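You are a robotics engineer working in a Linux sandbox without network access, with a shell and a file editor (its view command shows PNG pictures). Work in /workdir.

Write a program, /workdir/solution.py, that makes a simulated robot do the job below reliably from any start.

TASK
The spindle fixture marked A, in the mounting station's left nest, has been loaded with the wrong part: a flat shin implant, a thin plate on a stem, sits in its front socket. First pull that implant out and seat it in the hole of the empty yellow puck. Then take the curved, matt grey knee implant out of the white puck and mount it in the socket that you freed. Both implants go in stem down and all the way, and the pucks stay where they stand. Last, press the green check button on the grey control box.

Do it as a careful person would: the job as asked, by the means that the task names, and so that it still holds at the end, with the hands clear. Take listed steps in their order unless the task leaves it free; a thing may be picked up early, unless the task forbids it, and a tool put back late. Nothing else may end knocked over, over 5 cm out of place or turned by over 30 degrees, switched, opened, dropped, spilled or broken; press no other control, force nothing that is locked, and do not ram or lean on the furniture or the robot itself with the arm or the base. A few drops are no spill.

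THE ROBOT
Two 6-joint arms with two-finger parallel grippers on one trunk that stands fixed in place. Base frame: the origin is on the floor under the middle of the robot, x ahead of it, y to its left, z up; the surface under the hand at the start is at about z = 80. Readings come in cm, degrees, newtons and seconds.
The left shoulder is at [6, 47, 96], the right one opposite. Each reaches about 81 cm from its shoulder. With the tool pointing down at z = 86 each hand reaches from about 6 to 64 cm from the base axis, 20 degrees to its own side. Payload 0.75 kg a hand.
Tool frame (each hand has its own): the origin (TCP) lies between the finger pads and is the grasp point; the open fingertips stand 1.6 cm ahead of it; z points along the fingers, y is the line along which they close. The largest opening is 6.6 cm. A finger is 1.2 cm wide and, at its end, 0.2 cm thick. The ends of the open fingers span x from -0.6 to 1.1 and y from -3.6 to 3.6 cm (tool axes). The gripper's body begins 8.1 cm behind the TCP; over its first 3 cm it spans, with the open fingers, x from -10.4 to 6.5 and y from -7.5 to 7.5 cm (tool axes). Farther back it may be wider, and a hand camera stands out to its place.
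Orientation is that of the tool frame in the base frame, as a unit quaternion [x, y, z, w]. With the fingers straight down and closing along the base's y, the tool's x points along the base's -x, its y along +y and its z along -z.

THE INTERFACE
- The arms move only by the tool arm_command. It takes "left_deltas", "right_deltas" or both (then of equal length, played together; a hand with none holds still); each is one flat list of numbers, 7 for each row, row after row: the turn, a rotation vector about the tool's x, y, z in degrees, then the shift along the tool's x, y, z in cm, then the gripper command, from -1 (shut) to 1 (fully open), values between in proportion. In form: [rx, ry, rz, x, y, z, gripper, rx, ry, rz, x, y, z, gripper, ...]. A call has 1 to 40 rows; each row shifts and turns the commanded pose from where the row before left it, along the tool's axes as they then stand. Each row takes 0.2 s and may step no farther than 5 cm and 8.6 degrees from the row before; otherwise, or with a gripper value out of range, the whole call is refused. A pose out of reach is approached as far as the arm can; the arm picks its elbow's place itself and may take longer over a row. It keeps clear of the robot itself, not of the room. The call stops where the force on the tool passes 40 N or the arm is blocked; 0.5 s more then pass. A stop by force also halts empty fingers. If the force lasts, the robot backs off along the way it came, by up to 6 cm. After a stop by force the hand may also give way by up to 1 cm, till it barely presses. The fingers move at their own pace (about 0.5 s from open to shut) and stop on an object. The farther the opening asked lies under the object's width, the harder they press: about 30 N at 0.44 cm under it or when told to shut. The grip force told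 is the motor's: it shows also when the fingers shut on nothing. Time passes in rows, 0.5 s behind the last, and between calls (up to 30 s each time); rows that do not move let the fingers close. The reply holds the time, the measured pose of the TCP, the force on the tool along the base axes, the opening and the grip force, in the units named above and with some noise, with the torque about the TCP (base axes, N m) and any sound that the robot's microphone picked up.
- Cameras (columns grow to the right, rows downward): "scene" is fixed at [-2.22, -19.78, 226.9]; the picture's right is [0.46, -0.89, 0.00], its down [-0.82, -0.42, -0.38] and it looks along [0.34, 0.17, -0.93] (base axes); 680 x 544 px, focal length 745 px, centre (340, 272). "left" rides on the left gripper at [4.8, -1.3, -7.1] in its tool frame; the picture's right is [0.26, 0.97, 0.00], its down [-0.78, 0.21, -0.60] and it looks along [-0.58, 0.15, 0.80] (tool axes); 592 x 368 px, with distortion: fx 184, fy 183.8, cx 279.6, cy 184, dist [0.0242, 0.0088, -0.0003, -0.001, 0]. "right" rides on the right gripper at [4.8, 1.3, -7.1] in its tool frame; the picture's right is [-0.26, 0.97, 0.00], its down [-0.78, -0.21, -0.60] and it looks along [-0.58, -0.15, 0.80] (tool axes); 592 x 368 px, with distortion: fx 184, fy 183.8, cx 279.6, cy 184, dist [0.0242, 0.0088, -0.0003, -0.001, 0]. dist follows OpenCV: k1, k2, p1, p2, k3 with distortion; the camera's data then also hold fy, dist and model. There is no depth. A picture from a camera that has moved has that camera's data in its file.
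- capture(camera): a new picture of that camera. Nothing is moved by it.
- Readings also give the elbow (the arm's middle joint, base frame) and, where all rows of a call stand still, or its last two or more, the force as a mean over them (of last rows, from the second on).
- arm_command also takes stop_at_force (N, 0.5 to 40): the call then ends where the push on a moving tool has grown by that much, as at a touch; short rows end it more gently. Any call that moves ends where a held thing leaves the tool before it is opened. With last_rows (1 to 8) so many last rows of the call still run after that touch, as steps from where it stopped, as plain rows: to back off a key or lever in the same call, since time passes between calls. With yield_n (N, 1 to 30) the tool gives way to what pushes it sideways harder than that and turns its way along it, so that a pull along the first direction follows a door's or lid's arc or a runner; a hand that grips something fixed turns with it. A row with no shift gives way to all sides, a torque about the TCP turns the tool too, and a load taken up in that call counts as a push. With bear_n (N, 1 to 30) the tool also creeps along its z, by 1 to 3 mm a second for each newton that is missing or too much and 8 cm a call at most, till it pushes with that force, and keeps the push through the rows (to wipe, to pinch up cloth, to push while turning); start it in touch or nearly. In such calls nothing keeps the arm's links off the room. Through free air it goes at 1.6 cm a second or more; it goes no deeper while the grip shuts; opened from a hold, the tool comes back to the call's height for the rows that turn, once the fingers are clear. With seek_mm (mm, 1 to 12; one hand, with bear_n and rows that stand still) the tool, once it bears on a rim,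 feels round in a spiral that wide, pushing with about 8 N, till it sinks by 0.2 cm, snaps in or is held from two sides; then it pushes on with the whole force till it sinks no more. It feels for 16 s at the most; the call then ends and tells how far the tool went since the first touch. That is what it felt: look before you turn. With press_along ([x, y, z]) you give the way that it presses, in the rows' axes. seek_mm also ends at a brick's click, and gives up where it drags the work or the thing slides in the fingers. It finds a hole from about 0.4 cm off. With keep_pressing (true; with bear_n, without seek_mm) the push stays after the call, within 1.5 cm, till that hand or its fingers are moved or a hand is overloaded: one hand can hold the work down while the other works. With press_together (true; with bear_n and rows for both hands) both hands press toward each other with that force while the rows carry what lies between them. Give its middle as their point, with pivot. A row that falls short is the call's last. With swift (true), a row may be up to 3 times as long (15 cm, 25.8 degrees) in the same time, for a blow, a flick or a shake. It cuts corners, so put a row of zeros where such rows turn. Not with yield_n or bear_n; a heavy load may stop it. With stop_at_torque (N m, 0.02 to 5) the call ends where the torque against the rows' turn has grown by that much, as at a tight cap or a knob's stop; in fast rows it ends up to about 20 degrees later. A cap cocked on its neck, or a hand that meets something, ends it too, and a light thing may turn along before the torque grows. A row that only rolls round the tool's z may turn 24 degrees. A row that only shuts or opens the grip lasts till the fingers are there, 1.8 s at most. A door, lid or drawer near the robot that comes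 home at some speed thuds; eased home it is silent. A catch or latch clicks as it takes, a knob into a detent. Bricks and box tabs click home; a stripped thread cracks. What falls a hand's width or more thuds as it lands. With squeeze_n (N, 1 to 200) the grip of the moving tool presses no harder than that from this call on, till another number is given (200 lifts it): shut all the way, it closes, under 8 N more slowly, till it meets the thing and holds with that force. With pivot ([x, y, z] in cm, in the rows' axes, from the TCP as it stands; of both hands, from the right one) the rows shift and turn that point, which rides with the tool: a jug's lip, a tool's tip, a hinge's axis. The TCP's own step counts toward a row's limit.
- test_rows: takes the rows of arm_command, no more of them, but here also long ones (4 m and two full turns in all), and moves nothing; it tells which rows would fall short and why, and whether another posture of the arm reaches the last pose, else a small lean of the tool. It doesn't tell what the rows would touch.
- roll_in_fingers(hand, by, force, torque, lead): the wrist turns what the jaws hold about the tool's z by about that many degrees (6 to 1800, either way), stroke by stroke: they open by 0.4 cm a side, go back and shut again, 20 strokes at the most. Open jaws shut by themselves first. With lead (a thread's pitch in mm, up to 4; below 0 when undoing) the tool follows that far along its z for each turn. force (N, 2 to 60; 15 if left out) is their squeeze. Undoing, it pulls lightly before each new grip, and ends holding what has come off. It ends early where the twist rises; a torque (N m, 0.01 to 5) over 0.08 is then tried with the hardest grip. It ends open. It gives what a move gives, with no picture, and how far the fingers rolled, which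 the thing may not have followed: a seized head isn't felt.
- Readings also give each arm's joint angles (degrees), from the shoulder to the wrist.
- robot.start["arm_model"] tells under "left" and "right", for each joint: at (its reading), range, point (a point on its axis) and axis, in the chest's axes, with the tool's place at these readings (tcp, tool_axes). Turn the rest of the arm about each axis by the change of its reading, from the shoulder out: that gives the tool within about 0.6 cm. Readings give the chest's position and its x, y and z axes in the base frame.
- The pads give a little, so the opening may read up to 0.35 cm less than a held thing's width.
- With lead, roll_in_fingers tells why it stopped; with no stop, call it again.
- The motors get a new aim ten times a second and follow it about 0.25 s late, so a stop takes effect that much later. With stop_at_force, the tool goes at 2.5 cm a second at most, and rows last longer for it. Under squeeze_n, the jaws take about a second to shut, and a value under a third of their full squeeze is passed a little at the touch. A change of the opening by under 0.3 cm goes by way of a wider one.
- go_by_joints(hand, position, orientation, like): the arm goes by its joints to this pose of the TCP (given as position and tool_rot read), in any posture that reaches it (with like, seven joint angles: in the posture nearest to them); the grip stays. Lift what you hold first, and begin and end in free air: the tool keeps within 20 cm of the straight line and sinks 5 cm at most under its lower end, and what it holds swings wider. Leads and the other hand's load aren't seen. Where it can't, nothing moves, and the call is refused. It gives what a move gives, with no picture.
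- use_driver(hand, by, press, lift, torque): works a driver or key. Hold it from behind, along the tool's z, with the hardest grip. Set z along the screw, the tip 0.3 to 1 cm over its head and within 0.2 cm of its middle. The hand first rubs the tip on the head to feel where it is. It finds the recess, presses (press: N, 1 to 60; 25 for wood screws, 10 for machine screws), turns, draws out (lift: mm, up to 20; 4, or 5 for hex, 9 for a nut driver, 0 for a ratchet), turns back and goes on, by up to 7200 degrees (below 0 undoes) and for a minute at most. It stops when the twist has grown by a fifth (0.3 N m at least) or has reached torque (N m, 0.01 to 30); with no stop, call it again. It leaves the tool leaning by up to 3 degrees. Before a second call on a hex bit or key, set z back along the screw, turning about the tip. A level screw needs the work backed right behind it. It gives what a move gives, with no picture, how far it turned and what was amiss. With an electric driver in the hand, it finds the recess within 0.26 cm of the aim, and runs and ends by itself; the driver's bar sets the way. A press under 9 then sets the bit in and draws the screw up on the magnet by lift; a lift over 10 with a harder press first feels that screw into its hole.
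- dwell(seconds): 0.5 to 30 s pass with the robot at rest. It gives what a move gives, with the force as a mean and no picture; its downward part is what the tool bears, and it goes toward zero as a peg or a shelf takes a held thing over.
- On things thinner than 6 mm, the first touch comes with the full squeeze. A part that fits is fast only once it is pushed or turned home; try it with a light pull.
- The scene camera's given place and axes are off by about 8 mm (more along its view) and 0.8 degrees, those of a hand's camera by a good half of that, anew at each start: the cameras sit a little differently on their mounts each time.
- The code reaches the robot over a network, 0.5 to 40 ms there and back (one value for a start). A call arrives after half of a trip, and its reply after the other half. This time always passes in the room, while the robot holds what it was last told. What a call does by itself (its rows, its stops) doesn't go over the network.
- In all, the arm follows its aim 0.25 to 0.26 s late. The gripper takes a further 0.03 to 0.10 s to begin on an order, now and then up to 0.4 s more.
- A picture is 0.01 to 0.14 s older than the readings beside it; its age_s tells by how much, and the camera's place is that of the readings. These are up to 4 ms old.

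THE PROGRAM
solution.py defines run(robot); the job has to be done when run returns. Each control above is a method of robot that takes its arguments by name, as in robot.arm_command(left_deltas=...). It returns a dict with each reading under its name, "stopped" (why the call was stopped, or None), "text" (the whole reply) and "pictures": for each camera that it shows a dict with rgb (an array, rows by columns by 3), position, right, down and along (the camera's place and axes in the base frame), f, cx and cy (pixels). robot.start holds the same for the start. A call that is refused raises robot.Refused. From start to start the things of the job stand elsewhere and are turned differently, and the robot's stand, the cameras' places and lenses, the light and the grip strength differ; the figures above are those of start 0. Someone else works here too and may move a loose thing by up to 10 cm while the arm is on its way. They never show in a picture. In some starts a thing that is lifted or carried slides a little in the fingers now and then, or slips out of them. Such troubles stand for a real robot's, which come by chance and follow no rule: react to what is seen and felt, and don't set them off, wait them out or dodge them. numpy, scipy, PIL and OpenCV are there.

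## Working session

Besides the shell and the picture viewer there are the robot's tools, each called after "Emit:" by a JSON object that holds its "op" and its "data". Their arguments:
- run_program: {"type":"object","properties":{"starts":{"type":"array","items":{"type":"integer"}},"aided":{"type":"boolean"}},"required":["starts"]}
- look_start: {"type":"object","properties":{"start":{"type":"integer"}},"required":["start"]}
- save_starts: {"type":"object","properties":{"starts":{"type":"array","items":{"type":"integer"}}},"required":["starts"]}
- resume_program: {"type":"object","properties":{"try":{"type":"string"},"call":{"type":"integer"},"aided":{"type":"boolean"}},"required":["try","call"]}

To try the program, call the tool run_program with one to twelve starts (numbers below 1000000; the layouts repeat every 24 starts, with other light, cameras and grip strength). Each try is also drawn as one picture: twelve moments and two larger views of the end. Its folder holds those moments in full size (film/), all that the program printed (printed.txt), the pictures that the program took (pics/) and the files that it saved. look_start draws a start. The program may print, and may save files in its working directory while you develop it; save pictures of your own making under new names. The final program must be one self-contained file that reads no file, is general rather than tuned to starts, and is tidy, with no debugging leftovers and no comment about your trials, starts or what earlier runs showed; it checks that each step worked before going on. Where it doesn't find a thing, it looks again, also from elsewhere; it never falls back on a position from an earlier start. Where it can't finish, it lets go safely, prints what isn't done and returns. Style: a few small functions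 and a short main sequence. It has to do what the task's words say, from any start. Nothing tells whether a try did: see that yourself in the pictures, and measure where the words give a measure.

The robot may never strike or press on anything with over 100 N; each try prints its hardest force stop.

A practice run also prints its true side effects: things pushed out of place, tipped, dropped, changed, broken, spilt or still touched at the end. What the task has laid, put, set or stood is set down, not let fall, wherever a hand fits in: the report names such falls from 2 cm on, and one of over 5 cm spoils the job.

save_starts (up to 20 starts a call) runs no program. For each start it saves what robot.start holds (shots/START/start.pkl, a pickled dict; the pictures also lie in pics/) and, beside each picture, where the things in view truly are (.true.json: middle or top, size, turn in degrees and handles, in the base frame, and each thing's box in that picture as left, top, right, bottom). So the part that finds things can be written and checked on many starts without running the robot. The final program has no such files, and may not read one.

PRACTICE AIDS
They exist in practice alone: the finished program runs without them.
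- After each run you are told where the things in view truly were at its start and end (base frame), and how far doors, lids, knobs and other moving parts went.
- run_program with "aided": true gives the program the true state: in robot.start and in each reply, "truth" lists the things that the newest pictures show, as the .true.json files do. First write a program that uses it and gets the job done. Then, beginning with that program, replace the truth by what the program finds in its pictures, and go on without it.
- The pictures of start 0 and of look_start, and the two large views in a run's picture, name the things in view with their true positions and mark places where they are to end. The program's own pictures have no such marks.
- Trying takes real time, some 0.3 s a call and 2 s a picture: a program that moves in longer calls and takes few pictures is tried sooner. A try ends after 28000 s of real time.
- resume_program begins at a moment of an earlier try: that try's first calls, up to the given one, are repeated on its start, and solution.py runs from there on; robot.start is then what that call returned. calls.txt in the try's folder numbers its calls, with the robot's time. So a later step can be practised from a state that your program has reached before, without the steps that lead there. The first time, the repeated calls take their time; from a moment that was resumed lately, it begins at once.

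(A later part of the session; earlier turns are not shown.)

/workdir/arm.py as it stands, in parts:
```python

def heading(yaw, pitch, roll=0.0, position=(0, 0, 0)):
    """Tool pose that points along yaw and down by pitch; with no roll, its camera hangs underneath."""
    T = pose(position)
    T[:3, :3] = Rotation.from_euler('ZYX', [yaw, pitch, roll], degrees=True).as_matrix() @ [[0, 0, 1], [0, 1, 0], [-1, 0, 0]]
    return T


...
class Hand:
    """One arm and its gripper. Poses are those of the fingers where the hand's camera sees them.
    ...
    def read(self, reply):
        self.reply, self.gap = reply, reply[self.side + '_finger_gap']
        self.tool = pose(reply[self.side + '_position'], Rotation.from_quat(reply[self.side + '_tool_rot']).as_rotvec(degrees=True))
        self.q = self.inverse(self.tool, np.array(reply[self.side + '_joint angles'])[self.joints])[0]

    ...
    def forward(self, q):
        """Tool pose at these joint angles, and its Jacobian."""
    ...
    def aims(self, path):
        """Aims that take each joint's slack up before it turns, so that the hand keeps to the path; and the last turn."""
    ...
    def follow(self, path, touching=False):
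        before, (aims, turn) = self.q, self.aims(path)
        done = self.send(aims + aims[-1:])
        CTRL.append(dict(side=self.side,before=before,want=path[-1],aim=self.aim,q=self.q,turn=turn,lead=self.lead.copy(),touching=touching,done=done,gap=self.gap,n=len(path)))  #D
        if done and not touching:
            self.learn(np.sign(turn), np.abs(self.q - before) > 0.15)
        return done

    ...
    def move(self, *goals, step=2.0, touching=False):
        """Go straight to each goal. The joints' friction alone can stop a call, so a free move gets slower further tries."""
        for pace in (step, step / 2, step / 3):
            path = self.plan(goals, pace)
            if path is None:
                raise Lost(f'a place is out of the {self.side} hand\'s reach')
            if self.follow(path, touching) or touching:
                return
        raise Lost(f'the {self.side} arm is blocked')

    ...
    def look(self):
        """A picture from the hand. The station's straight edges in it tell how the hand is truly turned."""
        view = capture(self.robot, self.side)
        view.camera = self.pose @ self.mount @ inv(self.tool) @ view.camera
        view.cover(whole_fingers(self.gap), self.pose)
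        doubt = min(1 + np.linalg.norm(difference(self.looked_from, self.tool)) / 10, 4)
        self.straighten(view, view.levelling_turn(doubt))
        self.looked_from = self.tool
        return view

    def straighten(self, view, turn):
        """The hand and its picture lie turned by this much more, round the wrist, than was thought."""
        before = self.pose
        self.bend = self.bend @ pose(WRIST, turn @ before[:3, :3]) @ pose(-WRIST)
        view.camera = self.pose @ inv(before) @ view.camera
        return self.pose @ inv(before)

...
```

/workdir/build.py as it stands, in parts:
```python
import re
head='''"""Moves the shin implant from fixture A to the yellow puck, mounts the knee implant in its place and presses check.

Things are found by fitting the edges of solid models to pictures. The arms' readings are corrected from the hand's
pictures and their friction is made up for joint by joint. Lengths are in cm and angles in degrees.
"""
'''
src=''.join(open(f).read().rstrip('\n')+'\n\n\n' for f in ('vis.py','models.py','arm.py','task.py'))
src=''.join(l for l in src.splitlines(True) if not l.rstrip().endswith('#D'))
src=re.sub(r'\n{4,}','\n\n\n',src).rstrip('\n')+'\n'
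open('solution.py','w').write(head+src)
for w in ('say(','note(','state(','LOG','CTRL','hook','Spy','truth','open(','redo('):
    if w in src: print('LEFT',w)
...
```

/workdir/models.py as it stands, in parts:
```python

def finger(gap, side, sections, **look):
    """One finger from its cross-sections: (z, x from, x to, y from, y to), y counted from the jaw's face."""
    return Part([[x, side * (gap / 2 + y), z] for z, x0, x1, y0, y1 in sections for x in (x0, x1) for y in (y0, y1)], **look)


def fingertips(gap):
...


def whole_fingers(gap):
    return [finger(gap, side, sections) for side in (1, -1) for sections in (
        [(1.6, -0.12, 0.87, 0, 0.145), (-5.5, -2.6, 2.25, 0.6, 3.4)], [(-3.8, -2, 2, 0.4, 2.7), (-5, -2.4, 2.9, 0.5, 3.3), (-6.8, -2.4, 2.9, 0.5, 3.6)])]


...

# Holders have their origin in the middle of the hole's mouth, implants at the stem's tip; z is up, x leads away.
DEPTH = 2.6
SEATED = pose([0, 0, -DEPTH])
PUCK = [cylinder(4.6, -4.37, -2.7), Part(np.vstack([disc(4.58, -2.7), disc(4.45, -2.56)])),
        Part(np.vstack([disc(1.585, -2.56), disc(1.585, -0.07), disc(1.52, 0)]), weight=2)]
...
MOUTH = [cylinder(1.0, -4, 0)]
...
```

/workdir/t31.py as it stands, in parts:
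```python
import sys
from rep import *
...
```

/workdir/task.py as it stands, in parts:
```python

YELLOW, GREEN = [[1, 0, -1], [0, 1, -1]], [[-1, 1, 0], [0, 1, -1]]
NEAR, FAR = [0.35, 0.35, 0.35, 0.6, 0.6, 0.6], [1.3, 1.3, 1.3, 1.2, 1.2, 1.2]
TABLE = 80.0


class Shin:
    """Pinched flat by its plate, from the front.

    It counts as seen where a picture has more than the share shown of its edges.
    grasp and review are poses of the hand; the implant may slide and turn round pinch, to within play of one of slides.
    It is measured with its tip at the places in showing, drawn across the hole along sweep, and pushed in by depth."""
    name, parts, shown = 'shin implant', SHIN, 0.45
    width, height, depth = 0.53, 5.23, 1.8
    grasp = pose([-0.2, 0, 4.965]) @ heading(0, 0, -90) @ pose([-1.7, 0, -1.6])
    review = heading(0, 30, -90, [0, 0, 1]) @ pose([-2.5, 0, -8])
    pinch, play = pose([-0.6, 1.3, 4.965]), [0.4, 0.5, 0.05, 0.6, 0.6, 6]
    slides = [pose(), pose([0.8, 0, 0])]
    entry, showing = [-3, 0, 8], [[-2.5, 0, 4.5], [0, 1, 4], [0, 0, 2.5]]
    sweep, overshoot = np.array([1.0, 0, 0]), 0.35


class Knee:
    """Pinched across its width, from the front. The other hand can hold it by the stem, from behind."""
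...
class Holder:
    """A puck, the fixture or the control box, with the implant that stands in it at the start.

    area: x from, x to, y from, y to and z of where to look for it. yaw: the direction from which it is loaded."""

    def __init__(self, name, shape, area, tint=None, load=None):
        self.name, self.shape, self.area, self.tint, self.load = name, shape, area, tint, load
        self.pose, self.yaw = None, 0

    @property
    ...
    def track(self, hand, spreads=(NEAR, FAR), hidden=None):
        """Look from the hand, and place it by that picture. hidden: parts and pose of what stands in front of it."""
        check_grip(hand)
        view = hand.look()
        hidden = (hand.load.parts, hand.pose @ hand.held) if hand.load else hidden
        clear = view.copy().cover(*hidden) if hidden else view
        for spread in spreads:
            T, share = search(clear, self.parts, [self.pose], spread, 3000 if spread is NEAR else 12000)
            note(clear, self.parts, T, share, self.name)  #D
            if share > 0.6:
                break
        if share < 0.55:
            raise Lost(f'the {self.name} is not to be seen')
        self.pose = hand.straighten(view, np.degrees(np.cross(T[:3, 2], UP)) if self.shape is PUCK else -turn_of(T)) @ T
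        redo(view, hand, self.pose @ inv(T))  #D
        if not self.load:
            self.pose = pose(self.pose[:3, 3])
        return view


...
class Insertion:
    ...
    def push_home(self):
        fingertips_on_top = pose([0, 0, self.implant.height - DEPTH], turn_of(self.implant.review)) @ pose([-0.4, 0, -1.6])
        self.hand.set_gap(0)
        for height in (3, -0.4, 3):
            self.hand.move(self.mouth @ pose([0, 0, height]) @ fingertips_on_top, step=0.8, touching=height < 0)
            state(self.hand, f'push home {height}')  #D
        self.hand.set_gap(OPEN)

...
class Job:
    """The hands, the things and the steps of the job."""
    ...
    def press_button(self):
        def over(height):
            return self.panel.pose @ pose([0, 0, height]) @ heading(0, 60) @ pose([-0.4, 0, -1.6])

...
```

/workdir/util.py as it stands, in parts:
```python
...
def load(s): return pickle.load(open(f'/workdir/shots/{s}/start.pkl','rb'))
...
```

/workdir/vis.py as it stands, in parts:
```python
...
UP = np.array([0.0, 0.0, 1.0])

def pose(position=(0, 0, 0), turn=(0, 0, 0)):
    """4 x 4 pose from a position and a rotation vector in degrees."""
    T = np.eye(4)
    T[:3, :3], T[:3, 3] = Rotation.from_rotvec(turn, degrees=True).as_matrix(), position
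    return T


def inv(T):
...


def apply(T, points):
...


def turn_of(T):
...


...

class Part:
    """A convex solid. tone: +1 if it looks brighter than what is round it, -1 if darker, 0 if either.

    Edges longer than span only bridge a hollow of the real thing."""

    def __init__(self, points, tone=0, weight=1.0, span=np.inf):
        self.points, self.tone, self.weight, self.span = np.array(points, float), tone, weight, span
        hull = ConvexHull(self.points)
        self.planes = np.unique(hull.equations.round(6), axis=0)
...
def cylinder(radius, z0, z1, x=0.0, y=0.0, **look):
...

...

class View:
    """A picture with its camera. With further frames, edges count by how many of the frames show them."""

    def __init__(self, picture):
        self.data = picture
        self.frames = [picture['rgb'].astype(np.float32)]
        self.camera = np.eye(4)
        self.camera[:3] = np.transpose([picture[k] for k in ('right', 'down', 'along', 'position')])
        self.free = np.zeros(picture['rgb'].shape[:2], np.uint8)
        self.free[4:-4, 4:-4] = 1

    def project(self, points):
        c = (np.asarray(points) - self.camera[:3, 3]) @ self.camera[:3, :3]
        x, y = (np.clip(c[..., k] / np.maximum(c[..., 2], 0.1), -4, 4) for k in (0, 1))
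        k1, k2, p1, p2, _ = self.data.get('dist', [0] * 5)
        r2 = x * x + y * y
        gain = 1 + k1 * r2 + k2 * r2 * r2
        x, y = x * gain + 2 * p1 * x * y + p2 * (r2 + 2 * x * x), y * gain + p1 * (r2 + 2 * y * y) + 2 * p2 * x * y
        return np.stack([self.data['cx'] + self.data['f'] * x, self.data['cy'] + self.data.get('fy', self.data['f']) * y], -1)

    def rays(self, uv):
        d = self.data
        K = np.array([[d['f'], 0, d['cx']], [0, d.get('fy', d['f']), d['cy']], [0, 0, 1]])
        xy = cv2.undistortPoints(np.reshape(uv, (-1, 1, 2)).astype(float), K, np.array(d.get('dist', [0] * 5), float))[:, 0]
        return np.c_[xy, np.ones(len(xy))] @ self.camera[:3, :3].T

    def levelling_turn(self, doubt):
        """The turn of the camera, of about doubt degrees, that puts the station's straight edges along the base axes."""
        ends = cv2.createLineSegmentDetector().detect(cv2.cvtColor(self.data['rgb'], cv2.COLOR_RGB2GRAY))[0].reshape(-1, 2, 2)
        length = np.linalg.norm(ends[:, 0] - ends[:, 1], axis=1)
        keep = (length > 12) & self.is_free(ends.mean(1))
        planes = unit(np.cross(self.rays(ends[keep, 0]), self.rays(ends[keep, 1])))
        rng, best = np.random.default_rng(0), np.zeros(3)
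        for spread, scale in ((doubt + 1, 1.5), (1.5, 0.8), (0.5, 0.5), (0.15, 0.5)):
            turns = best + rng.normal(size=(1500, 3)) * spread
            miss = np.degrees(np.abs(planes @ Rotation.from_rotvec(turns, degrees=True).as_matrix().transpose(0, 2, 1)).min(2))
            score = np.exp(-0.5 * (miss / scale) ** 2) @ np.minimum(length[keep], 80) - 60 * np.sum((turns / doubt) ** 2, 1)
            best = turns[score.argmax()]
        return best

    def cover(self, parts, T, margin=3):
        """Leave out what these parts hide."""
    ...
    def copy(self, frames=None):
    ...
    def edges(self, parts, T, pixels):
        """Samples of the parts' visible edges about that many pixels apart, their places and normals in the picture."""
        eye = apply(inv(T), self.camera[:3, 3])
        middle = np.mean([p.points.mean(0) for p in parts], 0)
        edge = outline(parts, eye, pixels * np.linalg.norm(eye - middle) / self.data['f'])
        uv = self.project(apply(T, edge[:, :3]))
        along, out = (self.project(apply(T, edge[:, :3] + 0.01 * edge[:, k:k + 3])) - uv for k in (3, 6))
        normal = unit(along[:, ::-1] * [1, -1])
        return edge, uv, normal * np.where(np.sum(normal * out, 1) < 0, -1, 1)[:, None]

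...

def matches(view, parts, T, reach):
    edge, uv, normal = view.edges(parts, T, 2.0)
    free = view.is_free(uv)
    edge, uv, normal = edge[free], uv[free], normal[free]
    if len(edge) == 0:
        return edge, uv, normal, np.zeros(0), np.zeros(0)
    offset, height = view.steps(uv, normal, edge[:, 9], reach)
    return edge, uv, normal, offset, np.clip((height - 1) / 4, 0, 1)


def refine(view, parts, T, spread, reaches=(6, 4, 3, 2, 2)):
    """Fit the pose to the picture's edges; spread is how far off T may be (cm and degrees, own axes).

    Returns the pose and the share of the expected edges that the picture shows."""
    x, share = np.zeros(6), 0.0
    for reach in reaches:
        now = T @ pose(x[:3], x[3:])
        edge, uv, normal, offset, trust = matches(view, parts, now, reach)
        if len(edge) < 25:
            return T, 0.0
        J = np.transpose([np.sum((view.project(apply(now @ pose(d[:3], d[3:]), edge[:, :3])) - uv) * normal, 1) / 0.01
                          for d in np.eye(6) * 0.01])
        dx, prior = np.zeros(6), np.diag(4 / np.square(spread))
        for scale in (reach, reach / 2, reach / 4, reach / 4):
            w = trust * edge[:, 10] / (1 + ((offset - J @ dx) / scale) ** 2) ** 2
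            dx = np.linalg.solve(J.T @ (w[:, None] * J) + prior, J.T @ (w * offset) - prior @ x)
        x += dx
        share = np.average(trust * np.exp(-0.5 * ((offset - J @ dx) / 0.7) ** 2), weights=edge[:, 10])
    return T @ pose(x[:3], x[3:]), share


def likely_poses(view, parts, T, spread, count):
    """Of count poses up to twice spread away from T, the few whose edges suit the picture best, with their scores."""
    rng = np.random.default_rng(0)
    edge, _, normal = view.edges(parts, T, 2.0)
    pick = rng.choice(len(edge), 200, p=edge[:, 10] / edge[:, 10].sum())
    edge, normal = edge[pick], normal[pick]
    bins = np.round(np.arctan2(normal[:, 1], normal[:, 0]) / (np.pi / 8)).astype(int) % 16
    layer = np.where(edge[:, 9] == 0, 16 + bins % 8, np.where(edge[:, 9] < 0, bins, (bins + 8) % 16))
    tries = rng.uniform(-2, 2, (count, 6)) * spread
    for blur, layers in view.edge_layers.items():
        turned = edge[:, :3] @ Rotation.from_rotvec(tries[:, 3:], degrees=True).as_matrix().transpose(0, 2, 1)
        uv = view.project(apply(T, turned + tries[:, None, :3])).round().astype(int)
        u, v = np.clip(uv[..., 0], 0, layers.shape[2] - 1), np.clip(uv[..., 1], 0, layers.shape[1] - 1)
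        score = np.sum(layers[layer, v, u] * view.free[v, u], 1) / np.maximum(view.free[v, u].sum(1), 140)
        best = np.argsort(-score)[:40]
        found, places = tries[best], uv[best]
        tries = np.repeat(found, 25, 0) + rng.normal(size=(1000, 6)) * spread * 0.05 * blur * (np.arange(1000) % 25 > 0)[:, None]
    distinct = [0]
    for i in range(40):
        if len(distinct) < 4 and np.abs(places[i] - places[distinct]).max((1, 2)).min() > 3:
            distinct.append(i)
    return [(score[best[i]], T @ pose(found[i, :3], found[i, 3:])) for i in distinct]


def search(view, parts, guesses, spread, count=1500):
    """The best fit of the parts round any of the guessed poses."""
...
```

```bash
cd /workdir && python t31.py knee 042; python rep.py 042; cat > t35.sh <<'E'
for d in runs/$1_start*; do echo $d; grep "^put" $d/dev.txt | grep "gap [56]" | sed -E 's/.*F \[([^]]*)\].*q \[([^]]*)\].*/\1 | \2/' | python -c "
import sys,numpy as np
r=np.array([[float(x) for x in l.replace('|','').split()] for l in sys.stdin])
print('  maxF',np.linalg.norm(r[:,:3],axis=1).max().round(),'elbow',r[:,5].min(),r[:,5].max(),'wrist',r[:,7].min(),r[:,7].max())"; grep MEASURE $d/dev.txt | grep knee | cut -c1-120; done
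E
sh t35.sh 042
```

```text
042_start35  OK   hover [-0.01 -0.26  0.67] swept est [ 0.27 -0.08 -0.58] true [ 0.25 -0.06 -0.8 ] tilt 13.0 then [ 0.21  0.02 -1.99]
042_start35  OK   hover [ 0.04 -0.27  0.65] swept est [ 0.25  0.01 -0.42] true [ 0.15 -0.04 -0.6 ] tilt 13.0 then [ 0.22  0.05 -1.88]
042_start35  OK   hover [ 0.1  -0.19  0.05] swept est [ 0.15  0.07 -0.16] true [ 0.08  0.09 -0.4 ] tilt 13.0 then [ 0.18  0.05 -1.64]
042_start35  OK   hover [ 0.06 -0.42  0.92] swept est [ 0.09 -0.02 -0.38] true [ 0.05 -0.02 -0.6 ] tilt 13.0 then [ 0.08  0.08 -1.96]
042_start35  OK   hover [ 0.05 -0.19  0.11] swept est [ 0.07  0.02 -0.22] true [ 0.03  0.02 -0.3 ] tilt 12.0 then [-0.01  0.07 -1.79]
042_start35  OK   hover [-0.12 -0.34  0.32] swept est [ 0.01 -0.   -0.43] true [ 0.03 -0.02 -0.5 ] tilt 13.0 then [ 0.06  0.09 -1.91]
042_start35  OK   hover [-0.   -0.36  0.45] swept est [ 0.17  0.05 -0.3 ] true [ 0.14  0.05 -0.5 ] tilt 13.0 then [ 0.16  0.08 -1.82]
042_start35  OK   hover [ 0.01 -0.48  0.44] swept est [ 0.21  0.03 -0.2 ] true [ 0.14  0.05 -0.4 ] tilt 13.0 then [ 0.18  0.04 -1.68]
042_start38  OK   hover [ 0.09 -0.3   0.15] swept est [-0.02  0.05 -0.12] true [-0.04  0.   -0.4 ] tilt 13.0 then [ 0.03  0.01 -1.37]
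042_start38  OK   hover [ 0.03 -0.3   0.59] swept est [ 0.06 -0.06 -0.64] true [ 0.15 -0.06 -0.9 ] tilt 13.0 then [ 0.05  0.1  -1.78]
042_start38  OK   hover [ 0.03 -0.17  0.61] swept est [ 0.02 -0.01 -0.27] true [ 0.05 -0.04 -0.5 ] tilt 13.0 then [ 0.07 -0.03 -1.55]
042_start38  OK   hover [ 0.03 -0.27  0.56] swept est [0.14 0.13 0.18] true [ 0.08  0.09 -0.1 ] tilt 13.0 then [ 0.14 -0.04 -1.3 ]
042_start38  OK   hover [ 0.01 -0.23  0.79] swept est [ 0.08 -0.06 -0.6 ] true [ 0.14 -0.04 -0.8 ] tilt 12.0 then [ 0.2  -0.08 -1.81]
042_start38  FAIL hover [ 0.02 -0.26  0.08] swept est [-0.02  0.5   0.23] true [-0.03  0.52  0.  ] tilt 12.0 then [0.22 0.68 0.08]
042_start38  OK   hover [-0.02 -0.42  0.76] swept est [-0.03 -0.05 -0.25] true [ 0.07  0.06 -0.4 ] tilt 13.0 then [ 0.11  0.05 -1.24]
042_start38  OK   hover [-0.02 -0.47  0.94] swept est [-0.04 -0.04 -0.16] true [-0.05 -0.01 -0.4 ] tilt 13.0 then [ 0.05 -0.02 -1.91]
042_start45  OK   hover [ 0.11 -0.39  0.69] swept est [ 0.12 -0.03 -0.41] true [-0.09  0.   -0.5 ] tilt 13.0 then [ 0.15  0.08 -1.42]
042_start45  OK   hover [-0.09 -0.48  1.12] swept est [ 0.08  0.03 -0.22] true [-0.07  0.09 -0.3 ] tilt 13.0 then [ 0.08  0.02 -1.44]
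042_start45  OK   hover [ 0.04 -0.26  1.23] swept est [ 0.06  0.04 -0.11] true [-0.17  0.11 -0.2 ] tilt 13.0 then [ 0.1   0.06 -1.21]
042_start45  OK   hover [-0.09 -0.28  0.76] swept est [ 0.14  0.02 -0.35] true [ 0.1  -0.03 -0.5 ] tilt 12.0 then [ 0.07  0.05 -1.4 ]
042_start45  OK   hover [ 0.1  -0.2   0.85] swept est [ 0.18  0.08 -0.65] true [-0.1 -0.  -1. ] tilt 13.0 then [ 0.11  0.12 -1.62]
042_start45  OK   hover [-0.15 -0.32  0.76] swept est [ 0.05 -0.   -0.3 ] true [ 0.02  0.07 -0.5 ] tilt 13.0 then [ 0.08  0.01 -1.52]
042_start45  OK   hover [-0.07 -0.3   1.13] swept est [ 0.08 -0.01 -0.34] true [ 0.12  0.05 -0.5 ] tilt 13.0 then [ 0.03 -0.02 -1.43]
042_start45  OK   hover [-0.08 -0.18  0.62] swept est [ 0.12 -0.05 -0.5 ] true [ 0.1  -0.04 -0.7 ] tilt 12.0 then [ 0.07 -0.02 -1.56]
042_start46  OK   hover [ 0.06 -0.3   0.14] swept est [ 0.11 -0.02 -0.29] true [ 0.05 -0.04 -0.5 ] tilt 12.0 then [ 0.09 -0.07 -1.75]
042_start46  OK   hover [-0.   -0.27  0.49] swept est [ 0.09  0.02 -0.04] true [ 0.08  0.08 -0.2 ] tilt 12.0 then [ 0.1  -0.08 -1.37]
042_start46  OK   hover [ 0.03 -0.17  0.71] swept est [ 0.07  0.05 -0.05] true [ 0.08  0.07 -0.2 ] tilt 12.0 then [-0.01 -0.03 -1.49]
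042_start46  OK   hover [-0.01 -0.47  0.63] swept est [ 0.03 -0.01 -0.17] true [ 0.05 -0.03 -0.4 ] tilt 12.0 then [ 0.13 -0.07 -1.82]
042_start46  OK   hover [ 0.09 -0.29  0.16] swept est [-0.   -0.09  0.01] true [-0.28 -0.05 -0.  ] tilt 13.0 then [ 0.08 -0.07 -2.07]
042_start46  OK   hover [ 0.02 -0.46  0.95] swept est [ 0.01  0.01 -0.23] true [ 0.04 -0.01 -0.4 ] tilt 13.0 then [-0.08 -0.02 -1.78]
042_start46  OK   hover [ 0.03 -0.25  0.41] swept est [ 0.03  0.03 -0.05] true [ 0.06  0.07 -0.2 ] tilt 13.0 then [ 0.02 -0.04 -1.51]
042_start46  OK   hover [-0.01 -0.33  0.51] swept est [ 0.06  0.02 -0.06] true [ 0.06  0.08 -0.3 ] tilt 13.0 then [ 0.16  0.03 -1.45]
042_start35 pecks [1, 8] t 276.5 ['SLID knee implant [ 0.03 -0.01  0.04] [ 0.1  2.7 -0.9] 0.77']
      shin 1 bias [ 0.2   0.07 -0.  ] sd [0. 0. 0.] tilt 12.0
      knee 9 bias [ 0.08 -0.03  0.08] sd [0.05 0.03 0.04] tilt 13.0
042_start38 pecks [1, 8] t 288.1 ['SLID knee implant [ 0.03 -0.03  0.01] [ 0.3  2.7 -0.6] 0.73']
      shin 1 bias [0.01 0.02 0.01] sd [0. 0. 0.] tilt 12.0
      knee 8 bias [0.01 0.   0.14] sd [0.03 0.05 0.04] tilt 13.0
042_start45 pecks [1, 8] t 277.3 ['SLID knee implant [-0.3   0.07 -0.02] [-0.6  0.3  0.3] 0.8', 'SLID knee implant [-0.44 -0.   -0.32] [-0.6 -3.5 -2. ] 0.82']
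      shin 1 bias [ 0.15  0.11 -0.06] sd [0. 0. 0.] tilt 11.0
      knee 9 bias [ 0.16 -0.03  0.08] sd [0.14 0.03 0.04] tilt 13.0
042_start46 pecks [1, 8] t 278.8 ['SLID knee implant [-0.39  0.05  0.02] [ 0.2 -3.  -1.5] 0.73']
      shin 1 bias [ 0.22  0.05 -0.03] sd [0. 0. 0.] tilt 11.0
      knee 8 bias [ 0.07 -0.01  0.06] sd [0.13 0.04 0.05] tilt 12.0
runs/042_start35
  maxF 34.0 elbow 48.0 60.0 wrist 22.0 36.0
MEASURE knee implant [ 0.03 -0.01 -0.01] [ 0.  -0.4 -0.7] tip [ 0.07 -0.04  0.01] 0.88 5.63
MEASURE knee implant [ 0.06 -0.    0.02] [-0.3  3.4 -1.4] tip [-0.3  -0.08 -0.1 ] 0.84 5.63
runs/042_start38
  maxF 35.0 elbow 50.0 60.0 wrist 15.0 29.0
MEASURE knee implant [0.11 0.03 0.15] [ 0.3 -0.5 -0.5] tip [0.17 0.04 0.17] 0.8 5.61
MEASURE knee implant [0.09 0.01 0.13] [0.1 0.7 0. ] tip [0.02 0.02 0.1 ] 0.84 5.61
runs/042_start45
  maxF 24.0 elbow 71.0 81.0 wrist 11.0 20.0
MEASURE knee implant [ 0.35 -0.02  0.05] [ 0.5  6.1 -0.5] tip [-0.29  0.01 -0.15] 0.77 5.65
MEASURE knee implant [0.05 0.   0.09] [-0.3  6.6  0.7] tip [-0.65 -0.01 -0.12] 0.84 5.64
runs/042_start46
  maxF 32.0 elbow 47.0 58.0 wrist 21.0 32.0
MEASURE knee implant [ 0.01 -0.01 -0.1 ] [-0.7 -0.7  1. ] tip [ 0.08 -0.04 -0.07] 0.84 5.66
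MEASURE knee implant [ 0.4  -0.05 -0.11] [-0.2  1.8  1.2] tip [ 0.21 -0.02 -0.18] 0.76 5.66
```

```bash
cd /workdir && cat > t36.py <<'E'
import glob,re,pickle,numpy as np
exec(open('vis.py').read()); exec(open('models.py').read()); exec(open('arm.py').read())
np.set_printoptions(suppress=True,linewidth=220,precision=2)
class R: start=pickle.load(open('shots/0/start.pkl','rb'))
h=Hand(R,'right')
for d in sorted(glob.glob('runs/03[3-9]_start*')+glob.glob('runs/04*_start*'),key=lambda p:(int(p.split('start')[1]),p)):
    try: L=pickle.load(open(d+'/log.pkl','rb'))
    except Exception: continue
    rows=[]
    for l in L:
        if l.get('name','')[:4]=='knee' and l['place'][2]>0:
            r=l['last']; q=np.array(r['right_joint angles'])[h.joints]
            T,J=h.forward(q); J=J.copy(); J[:3]/=np.radians(1)*100
            rows.append(np.r_[np.linalg.norm(r['right_force']),q[2],J.T@np.r_[r['right_force'],r['right_torque']]])
    if rows:
        v=np.array(rows); i=v[:,0].argmax(); print(d[5:].ljust(12),len(v),v[i])
E
python t36.py
```

```text
038_start0   3 [29.04 59.6   2.73  4.36 -2.07 -0.12 -3.26 -0.03]
038_start2   2 [16.84 67.2  -1.59  0.55  3.59  0.44  2.19  0.02]
038_start5   2 [26.24 61.8  -3.83  0.75  4.94  0.76  3.17  0.12]
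038_start6   2 [27.08 56.   -2.83  1.89  5.63  0.64  3.64  0.08]
035_start31  2 [24.81 55.2  -3.91  0.8   4.44  0.6   3.49  0.15]
034_start33  2 [17.58 59.6  -2.38  0.76  3.47  0.48  2.29  0.08]
035_start34  2 [26.92 56.4  -3.83  1.27  5.22  0.53  3.75  0.12]
035_start35  7 [34.14 41.5  -4.06  1.69  5.4   0.36  4.98 -0.03]
041_start35  17 [36.77 51.5   2.42  3.09 -3.79  0.13 -3.8   0.08]
042_start35  17 [32.08 54.    3.48  4.77 -1.86  0.2  -2.99  0.04]
035_start36  2 [22.85 70.9  -2.4   1.25  5.3   0.52  2.67 -0.1 ]
041_start36  17 [25.42 75.2   2.49  5.79 -1.03  0.14 -1.36  0.05]
035_start37  2 [24.19 62.    2.73  3.56 -1.9   0.02 -2.42 -0.  ]
040_start38  4 [39.27 35.8  -3.74  3.74  6.95  0.26  5.75  0.05]
041_start38  16 [38.68 48.9   1.83  2.23 -4.37  0.03 -3.7  -0.13]
042_start38  16 [34.68 52.5   2.43  3.46 -3.11  0.11 -3.02  0.04]
034_start39  2 [25.65 58.9  -3.34  2.    5.6   0.47  3.51 -0.04]
041_start42  22 [30.06 62.5   3.22  7.   -0.24  0.22 -2.34  0.13]
039_start43  2 [28.58 59.4  -3.04  1.83  6.04  0.68  3.71 -0.  ]
039_start44  2 [27.   58.4  -3.22  2.09  5.91  0.85  3.83  0.14]
039_start45  2 [19.83 74.9  -2.19 -0.72  3.52  0.36  1.71  0.04]
041_start45  16 [26.09 75.4   1.95  5.3  -1.58  0.12 -1.36  0.07]
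042_start45  17 [20.76 73.3  -1.49  0.07  4.21  0.35  1.9  -0.03]
041_start46  17 [32.5  51.6   1.84  3.65 -2.59  0.06 -2.49 -0.07]
042_start46  16 [30.03 46.7  -3.    2.78  6.01  0.33  4.08  0.16]
039_start47  2 [21.8  59.4   2.54  2.   -2.41  0.03 -2.43  0.08]
039_start48  2 [28.44 56.6  -3.88  1.22  5.43  0.48  3.96 -0.08]
040_start48  2 [23.77 56.5  -2.7   1.15  4.61  0.61  3.23  0.07]
039_start49  3 [28.74 55.3  -3.77  2.31  6.07  0.84  4.07  0.14]
039_start50  2 [26.97 62.9  -3.71  0.65  5.24  0.68  3.48  0.17]
040_start50  2 [24.42 65.2  -3.32  1.05  5.16  0.42  3.04  0.09]
039_start51  2 [29.52 56.9  -3.77  1.09  5.55  0.81  4.02  0.16]
039_start52  3 [24.72 64.7   3.38  5.92 -0.27  0.08 -2.24 -0.06]
040_start52  3 [33.09 53.4   2.83  2.37 -3.93  0.02 -3.98  0.04]
039_start53  2 [30.47 57.1  -3.66  1.94  6.29  0.48  4.15 -0.11]
039_start54  2 [27.34 54.   -3.37  1.92  5.53  0.79  3.89  0.1 ]
039_start55  6 [26.64 54.5  -2.38  2.01  5.53  0.76  3.62  0.09]
```

```bash
cd /workdir && python build.py && for f in vis.py models.py arm.py task.py; do awk -v f=$f 'length>120 && !/#D$/ {print f":"NR":"length": "$0}' $f; done; python -m pyflakes solution.py 2>&1 | head; python - <<'E'
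import ast,re,collections
src=open('/workdir/solution.py').read(); t=ast.parse(src)
names=[n.name for n in ast.walk(t) if isinstance(n,(ast.FunctionDef,ast.ClassDef))]+[x.id for n in t.body if isinstance(n,ast.Assign) for tg in n.targets for x in ast.walk(tg) if isinstance(x,ast.Name)]
for n in names:
    if len(re.findall(r'\b'+n+r'\b',src))<2: print('unused',n)
E
```

```text
964 lines; longest 153
vis.py:93:121:     return Part([[x + dx, y + dy, z] for dx in (0, 0.004) for dy in (-half_width, half_width) for z in (z0, z1)], **look)
vis.py:114:126:         return np.stack([self.data['cx'] + self.data['f'] * x, self.data['cy'] + self.data.get('fy', self.data['f']) * y], -1)
vis.py:119:124:         xy = cv2.undistortPoints(np.reshape(uv, (-1, 1, 2)).astype(float), K, np.array(d.get('dist', [0] * 5), float))[:, 0]
vis.py:123:121:         """The turn of the camera, of about doubt degrees, that puts the station's straight edges along the base axes."""
vis.py:124:126:         ends = cv2.createLineSegmentDetector().detect(cv2.cvtColor(self.data['rgb'], cv2.COLOR_RGB2GRAY))[0].reshape(-1, 2, 2)
vis.py:131:127:             miss = np.degrees(np.abs(planes @ Rotation.from_rotvec(turns, degrees=True).as_matrix().transpose(0, 2, 1)).min(2))
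vis.py:132:124:             score = np.exp(-0.5 * (miss / scale) ** 2) @ np.minimum(length[keep], 80) - 60 * np.sum((turns / doubt) ** 2, 1)
vis.py:168:125:         """Its thin edges at three blurs, by the direction in which it brightens (16 layers), then regardless of sign (8)."""
vis.py:175:126:             thin = cv2.Canny((gx * 50).astype(np.int16), (gy * 50).astype(np.int16), 70, 130, L2gradient=True) * self.free > 0
vis.py:177:130:             layers[:, thin] += strength * np.exp(14 * (np.cos(angle - np.arange(16)[:, None] * np.pi / 8) - 1)) / len(self.frames)
vis.py:186:124:         across = np.array([np.mean([cv2.remap(rgb, at, None, cv2.INTER_LINEAR) for at in lines], 0) for rgb in self.frames])
vis.py:190:126:         merit = np.minimum(mid, 12) * (1 + mid / 200) * (mid >= low) * (mid >= high) * np.exp(-0.5 * (s / (0.6 * reach)) ** 2)
vis.py:243:129:         tries = np.repeat(found, 25, 0) + rng.normal(size=(1000, 6)) * spread * 0.05 * blur * (np.arange(1000) % 25 > 0)[:, None]
vis.py:253:124:     poses = sorted((p for T in guesses for p in likely_poses(view, parts, T, np.array(spread), count)), key=lambda p: -p[0])
models.py:5:125:     return Part([[x, side * (gap / 2 + y), z] for z, x0, x1, y0, y1 in sections for x in (x0, x1) for y in (y0, y1)], **look)
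models.py:16:153:         [(1.6, -0.12, 0.87, 0, 0.145), (-5.5, -2.6, 2.25, 0.6, 3.4)], [(-3.8, -2, 2, 0.4, 2.7), (-5, -2.4, 2.9, 0.5, 3.3), (-6.8, -2.4, 2.9, 0.5, 3.6)])]
models.py:61:125: PANEL = [cylinder(1.31, -1.07, 0, weight=2), cylinder(1.31, -1.07, 0, 0, 5.5, weight=2), cylinder(2.05, 1.53, 2.72, 1, 17.8),
arm.py:6:125:     T[:3, :3] = Rotation.from_euler('ZYX', [yaw, pitch, roll], degrees=True).as_matrix() @ [[0, 0, 1], [0, 1, 0], [-1, 0, 0]]
arm.py:57:132:         self.tool = pose(reply[self.side + '_position'], Rotation.from_quat(reply[self.side + '_tool_rot']).as_rotvec(degrees=True))
arm.py:72:124:         T = T @ pose(self.model['tcp'], Rotation.from_matrix(np.transpose(self.model['tool_axes'])).as_rotvec(degrees=True))
arm.py:108:122:         """Aims that take each joint's slack up before it turns, so that the hand keeps to the path; and the last turn."""
arm.py:121:123:         return path is not None and 'fall short' not in self.robot.test_rows(**self.rows(self.aims(path)[0][-40:]))['text']
arm.py:128:123:             aims += list(np.linspace(a, b, 2 + int(max(np.linalg.norm(way[:3]) / 4.5, np.linalg.norm(way[3:]) / 7.5)))[1:])
arm.py:152:125:         """Go straight to each goal. The joints' friction alone can stop a call, so a free move gets slower further tries."""
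arm.py:169:123:         self.follow([np.r_[a, self.q[1:]] for a in np.linspace(self.q[0], angle, 2 + int(abs(angle - self.q[0]) / 3))[1:]])
arm.py:201:129:         T, _ = search(capture(self.robot, self.side), fingertips(self.gap), [self.tool], [0.55, 0.55, 0.55, 0.1, 0.1, 0.1], 8000)
task.py:187:122:     """Puts an implant into a holder's hole. Places are those of the stem's tip, from the mouth, in axes turned by yaw."""
task.py:207:125:         goals = [self.mouth @ pose(place, lean * np.cross(UP, self.implant.sweep)) @ inv(self.hand.held) for place in places]
task.py:256:124:         T, share = search(view.copy().cover(MOUTH, self.mouth), self.implant.parts, guesses, [0.04, 0.04, 0.2, 1.2, 1.2, 5])
task.py:293:123:         fingertips_on_top = pose([0, 0, self.implant.height - DEPTH], turn_of(self.implant.review)) @ pose([-0.4, 0, -1.6])
python3.13: No module named pyflakes
unused run
```

```bash
cd /workdir && cp solution.py sol_before_tidy.py && for f in vis models arm task; do cp $f.py ${f}_v42.py; done && cat > tidy.py <<'E'
def patch(f,pairs):
    s=open(f).read()
    for a,b in pairs:
        assert s.count(a)==1,(f,a,s.count(a))
        s=s.replace(a,b)
    open(f,'w').write(s)
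patch('vis.py',[
('''def pose(position''','''# Poses and solids

def pose(position'''),
('''    return Part([[x + dx, y + dy, z] for dx in (0, 0.004) for dy in (-half_width, half_width) for z in (z0, z1)], **look)
''','''    return Part(list(product((x, x + 0.004), (y - half_width, y + half_width), (z0, z1))), **look)
'''),
('''class View:''','''# Finding things in pictures

class View:'''),
('''        self.data = picture
''','''        self.data = picture
        self.focal, self.centre = (picture['f'], picture.get('fy', picture['f'])), (picture['cx'], picture['cy'])
        self.dist = np.array(picture.get('dist', [0] * 5), float)
'''),
("k1, k2, p1, p2, _ = self.data.get('dist', [0] * 5)","k1, k2, p1, p2, _ = self.dist"),
('''        return np.stack([self.data['cx'] + self.data['f'] * x, self.data['cy'] + self.data.get('fy', self.data['f']) * y], -1)
''','''        return np.stack([x, y], -1) * self.focal + self.centre
'''),
('''        d = self.data
        K = np.array([[d['f'], 0, d['cx']], [0, d.get('fy', d['f']), d['cy']], [0, 0, 1]])
        xy = cv2.undistortPoints(np.reshape(uv, (-1, 1, 2)).astype(float), K, np.array(d.get('dist', [0] * 5), float))[:, 0]
''','''        xy = cv2.undistortPoints((np.reshape(uv, (-1, 1, 2)) - self.centre) / self.focal, np.eye(3), self.dist)[:, 0]
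'''),
('''"""The turn of the camera, of about doubt degrees, that puts the station's straight edges along the base axes."""
        ends = cv2.createLineSegmentDetector().detect(cv2.cvtColor(self.data['rgb'], cv2.COLOR_RGB2GRAY))[0].reshape(-1, 2, 2)
''','''"""The camera's turn, of about doubt degrees, that puts the station's straight edges along the base axes."""
        grey = cv2.cvtColor(self.data['rgb'], cv2.COLOR_RGB2GRAY)
        ends = cv2.createLineSegmentDetector().detect(grey)[0].reshape(-1, 2, 2)
'''),
('''        rng, best = np.random.default_rng(0), np.zeros(3)
''','''        rng, best, weight = np.random.default_rng(0), np.zeros(3), np.minimum(length[keep], 80)
'''),
('''            miss = np.degrees(np.abs(planes @ Rotation.from_rotvec(turns, degrees=True).as_matrix().transpose(0, 2, 1)).min(2))
            score = np.exp(-0.5 * (miss / scale) ** 2) @ np.minimum(length[keep], 80) - 60 * np.sum((turns / doubt) ** 2, 1)
''','''            miss = np.degrees(np.abs(turned_by_each(turns, planes)).min(2))
            score = bell(miss, scale) @ weight - 60 * np.sum((turns / doubt) ** 2, 1)
'''),
('''class Part:''','''def turned_by_each(turns, points):
    return points @ Rotation.from_rotvec(turns, degrees=True).as_matrix().transpose(0, 2, 1)


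def bell(x, width):
    return np.exp(-0.5 * (x / width) ** 2)


class Part:'''),
("pixels * np.linalg.norm(eye - middle) / self.data['f'])","pixels * np.linalg.norm(eye - middle) / self.focal[0])"),
('''"""Its thin edges at three blurs, by the direction in which it brightens (16 layers), then regardless of sign (8)."""''',
 '''"""Its thin edges at three blurs: 16 layers by the direction in which it brightens, then 8 without sign."""'''),
('''            thin = cv2.Canny((gx * 50).astype(np.int16), (gy * 50).astype(np.int16), 70, 130, L2gradient=True) * self.free > 0
''','''            thin = cv2.Canny(np.int16(gx * 50), np.int16(gy * 50), 70, 130, L2gradient=True) * self.free > 0
'''),
('''            layers[:, thin] += strength * np.exp(14 * (np.cos(angle - np.arange(16)[:, None] * np.pi / 8) - 1)) / len(self.frames)
''','''            agreement = np.exp(14 * (np.cos(angle - np.arange(16)[:, None] * np.pi / 8) - 1))
            layers[:, thin] += strength * agreement / len(self.frames)
'''),
('''        across = np.array([np.mean([cv2.remap(rgb, at, None, cv2.INTER_LINEAR) for at in lines], 0) for rgb in self.frames])
''','''        across = np.mean([[cv2.remap(rgb, at, None, cv2.INTER_LINEAR) for rgb in self.frames] for at in lines], 0)
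'''),
("(mid >= high) * np.exp(-0.5 * (s / (0.6 * reach)) ** 2)","(mid >= high) * bell(s, 0.6 * reach)"),
("trust * np.exp(-0.5 * ((offset - J @ dx) / 0.7) ** 2)","trust * bell(offset - J @ dx, 0.7)"),
('''        turned = edge[:, :3] @ Rotation.from_rotvec(tries[:, 3:], degrees=True).as_matrix().transpose(0, 2, 1)
        uv = view.project(apply(T, turned + tries[:, None, :3])).round().astype(int)
''','''        uv = view.project(apply(T, turned_by_each(tries[:, 3:], edge[:, :3]) + tries[:, None, :3])).round().astype(int)
'''),
('''        tries = np.repeat(found, 25, 0) + rng.normal(size=(1000, 6)) * spread * 0.05 * blur * (np.arange(1000) % 25 > 0)[:, None]
''','''        tries = np.repeat(found, 25, 0) + rng.normal(size=(1000, 6)) * spread * 0.05 * blur
        tries[::25] = found
'''),
('''    poses = sorted((p for T in guesses for p in likely_poses(view, parts, T, np.array(spread), count)), key=lambda p: -p[0])
''','''    poses = [scored for T in guesses for scored in likely_poses(view, parts, T, np.array(spread), count)]
    poses.sort(key=lambda scored: -scored[0])
'''),
('''def matches(view, parts, T, reach):
''','''def matches(view, parts, T, reach):
    """The parts' edge samples, each with its offset to the edge in the picture and how far to trust that."""
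'''),
])
patch('models.py',[
('''def finger(gap, side''','''# The shapes of the things

def finger(gap, side'''),
('''    return Part([[x, side * (gap / 2 + y), z] for z, x0, x1, y0, y1 in sections for x in (x0, x1) for y in (y0, y1)], **look)
''','''    corners = [[x, side * (gap / 2 + y), z] for z, x0, x1, y0, y1 in sections for x in (x0, x1) for y in (y0, y1)]
    return Part(corners, **look)
'''),
('''    return [finger(gap, side, sections) for side in (1, -1) for sections in (
        [(1.6, -0.12, 0.87, 0, 0.145), (-5.5, -2.6, 2.25, 0.6, 3.4)], [(-3.8, -2, 2, 0.4, 2.7), (-5, -2.4, 2.9, 0.5, 3.3), (-6.8, -2.4, 2.9, 0.5, 3.6)])]
''','''    blade = [(1.6, -0.12, 0.87, 0, 0.145), (-5.5, -2.6, 2.25, 0.6, 3.4)]
    root = [(-3.8, -2, 2, 0.4, 2.7), (-5, -2.4, 2.9, 0.5, 3.3), (-6.8, -2.4, 2.9, 0.5, 3.6)]
    return [finger(gap, side, sections) for side in (1, -1) for sections in (blade, root)]
'''),
('''PANEL = [cylinder(1.31, -1.07, 0, weight=2), cylinder(1.31, -1.07, 0, 0, 5.5, weight=2), cylinder(2.05, 1.53, 2.72, 1, 17.8),
         cylinder(1.05, -1.07, 1.53, 1, 17.8, tone=-1), cylinder(2.94, -1.08, -1.07, 1, 17.8)]
''','''PANEL = [cylinder(1.31, -1.07, 0, weight=2), cylinder(1.31, -1.07, 0, 0, 5.5, weight=2),
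         cylinder(2.05, 1.53, 2.72, 1, 17.8), cylinder(1.05, -1.07, 1.53, 1, 17.8, tone=-1),
         cylinder(2.94, -1.08, -1.07, 1, 17.8)]
'''),
('''# Holders have their origin in the middle of the hole's mouth, implants at the stem's tip; z is up, x leads away.
''','''# Origins: a holder's in the middle of its hole's mouth, an implant's at its stem's tip, the panel's on the check button.
# z is up and x leads away from the robot.
'''.replace("in the middle of its hole's mouth","in its hole's mouth")),
])
patch('arm.py',[
('''def heading(yaw''','''# The arms

def heading(yaw'''),
('''    T = pose(position)
    T[:3, :3] = Rotation.from_euler('ZYX', [yaw, pitch, roll], degrees=True).as_matrix() @ [[0, 0, 1], [0, 1, 0], [-1, 0, 0]]
    return T
''','''    turn = Rotation.from_euler('ZYX', [yaw, pitch, roll], degrees=True).as_rotvec(degrees=True)
    return pose(position, turn) @ pose(turn=[0, 90, 0])
'''),
('''        self.tool = pose(reply[self.side + '_position'], Rotation.from_quat(reply[self.side + '_tool_rot']).as_rotvec(degrees=True))
''','''        turn = Rotation.from_quat(reply[self.side + '_tool_rot']).as_rotvec(degrees=True)
        self.tool = pose(reply[self.side + '_position'], turn)
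'''),
('''        T = T @ pose(self.model['tcp'], Rotation.from_matrix(np.transpose(self.model['tool_axes'])).as_rotvec(degrees=True))
''','''        T = T @ pose(self.model['tcp'], turn_of(np.transpose(self.model['tool_axes'])))
'''),
('''"""Aims that take each joint's slack up before it turns, so that the hand keeps to the path; and the last turn."""''',
 '''"""Aims that take up each joint's slack before it turns, so the hand keeps to the path; and the last turn."""'''),
('''        return path is not None and 'fall short' not in self.robot.test_rows(**self.rows(self.aims(path)[0][-40:]))['text']
''','''        if path is None:
            return False
        return 'fall short' not in self.robot.test_rows(**self.rows(self.aims(path)[0][-40:]))['text']
'''),
('''            aims += list(np.linspace(a, b, 2 + int(max(np.linalg.norm(way[:3]) / 4.5, np.linalg.norm(way[3:]) / 7.5)))[1:])
''','''            between = int(max(np.linalg.norm(way[:3]) / 4.5, np.linalg.norm(way[3:]) / 7.5))
            aims += list(np.linspace(a, b, 2 + between)[1:])
'''),
('''"""Go straight to each goal. The joints' friction alone can stop a call, so a free move gets slower further tries."""''',
 '''"""Go straight to each goal. The joints' friction alone can stop a call, so a free move is repeated slower."""'''),
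('''        self.follow([np.r_[a, self.q[1:]] for a in np.linspace(self.q[0], angle, 2 + int(abs(angle - self.q[0]) / 3))[1:]])
''','''        angles = np.linspace(self.q[0], angle, 2 + int(abs(angle - self.q[0]) / 3))[1:]
        self.follow([np.r_[a, self.q[1:]] for a in angles])
'''),
('''        T, _ = search(capture(self.robot, self.side), fingertips(self.gap), [self.tool], [0.55, 0.55, 0.55, 0.1, 0.1, 0.1], 8000)
''','''        view = capture(self.robot, self.side)
        T, _ = search(view, fingertips(self.gap), [self.tool], [0.55, 0.55, 0.55, 0.1, 0.1, 0.1], 8000)
'''),
])
patch('task.py',[
('''YELLOW, GREEN =''','''# The job

YELLOW, GREEN ='''),
('''    It counts as seen where a picture has more than the share shown of its edges.
    grasp and review are poses of the hand; the implant may slide and turn round pinch, to within play of one of slides.
    It is measured with its tip at the places in showing, drawn across the hole along sweep, and pushed in by depth."""''',
'''    It counts as seen where a picture has more than the share shown of its edges.
    grasp and review are poses of the hand; the implant may slide and turn round pinch, to within play of one of slides.
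    Its tip comes to the hole by way of entry, is measured at the places in showing, is drawn along sweep till
    overshoot past the hole's middle, and is pushed in by depth."""'''),
("with the implant that stands in it at the start.","with the implant that stands in it at first."),
('''"""Puts an implant into a holder's hole. Places are those of the stem's tip, from the mouth, in axes turned by yaw."""''',
 '''"""Puts an implant into a holder's hole. Places are the stem tip's, from the mouth, in axes turned by yaw."""'''),
('''        goals = [self.mouth @ pose(place, lean * np.cross(UP, self.implant.sweep)) @ inv(self.hand.held) for place in places]
''','''        turn = lean * np.cross(UP, self.implant.sweep)
        goals = [self.mouth @ pose(place, turn) @ inv(self.hand.held) for place in places]
'''),
('''        T, share = search(view.copy().cover(MOUTH, self.mouth), self.implant.parts, guesses, [0.04, 0.04, 0.2, 1.2, 1.2, 5])
''','''        above_mouth = view.copy().cover(MOUTH, self.mouth)
        T, share = search(above_mouth, self.implant.parts, guesses, [0.04, 0.04, 0.2, 1.2, 1.2, 5])
'''),
('''        fingertips_on_top = pose([0, 0, self.implant.height - DEPTH], turn_of(self.implant.review)) @ pose([-0.4, 0, -1.6])
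''','''        on_top = pose([0, 0, self.implant.height - DEPTH], turn_of(self.implant.review)) @ FINGERTIPS
'''),
("pose([0, 0, height]) @ fingertips_on_top,","pose([0, 0, height]) @ on_top,"),
("heading(0, 60) @ pose([-0.4, 0, -1.6])","heading(0, 60) @ FINGERTIPS"),
("TABLE = 80.0\n","TABLE = 80.0\nFINGERTIPS = pose([-0.4, 0, -1.6])\n"),
('''        self.pose = hand.straighten(view, np.degrees(np.cross(T[:3, 2], UP)) if self.shape is PUCK else -turn_of(T)) @ T
''','''        upright = np.degrees(np.cross(T[:3, 2], UP)) if self.shape is PUCK else -turn_of(T)
        self.pose = hand.straighten(view, upright) @ T
'''),
])
E
python tidy.py && python build.py && awk 'length>120' solution.py; cat > t37.py <<'E'
import pickle,numpy as np,sol_before_tidy as A,solution as B
for s in (0,3,7):
    st=pickle.load(open(f'shots/{s}/start.pkl','rb'))
    class R:
        start=st
        def capture(self,camera): return st
    out=[]
    for M in (A,B):
        j=M.Job(R()); out.append(np.array([h.pose for h in (j.fixture,j.yellow,j.white,j.panel)]+[j.right.pose,j.right.mount,j.left.pose,j.left.mount,M.heading(10,33,-50,[1,2,3]),M.Knee.review,M.Shin.review]))
    print(s,np.abs(out[0]-out[1]).max((1,2)).round(5))
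E
python t37.py
```

```text
1000 lines; longest 120
0 [0. 0. 0. 0. 0. 0. 0. 0. 0. 0. 0.]
3 [0. 0. 0. 0. 0. 0. 0. 0. 0. 0. 0.]
7 [0. 0. 0. 0. 0. 0. 0. 0. 0. 0. 0.]
```

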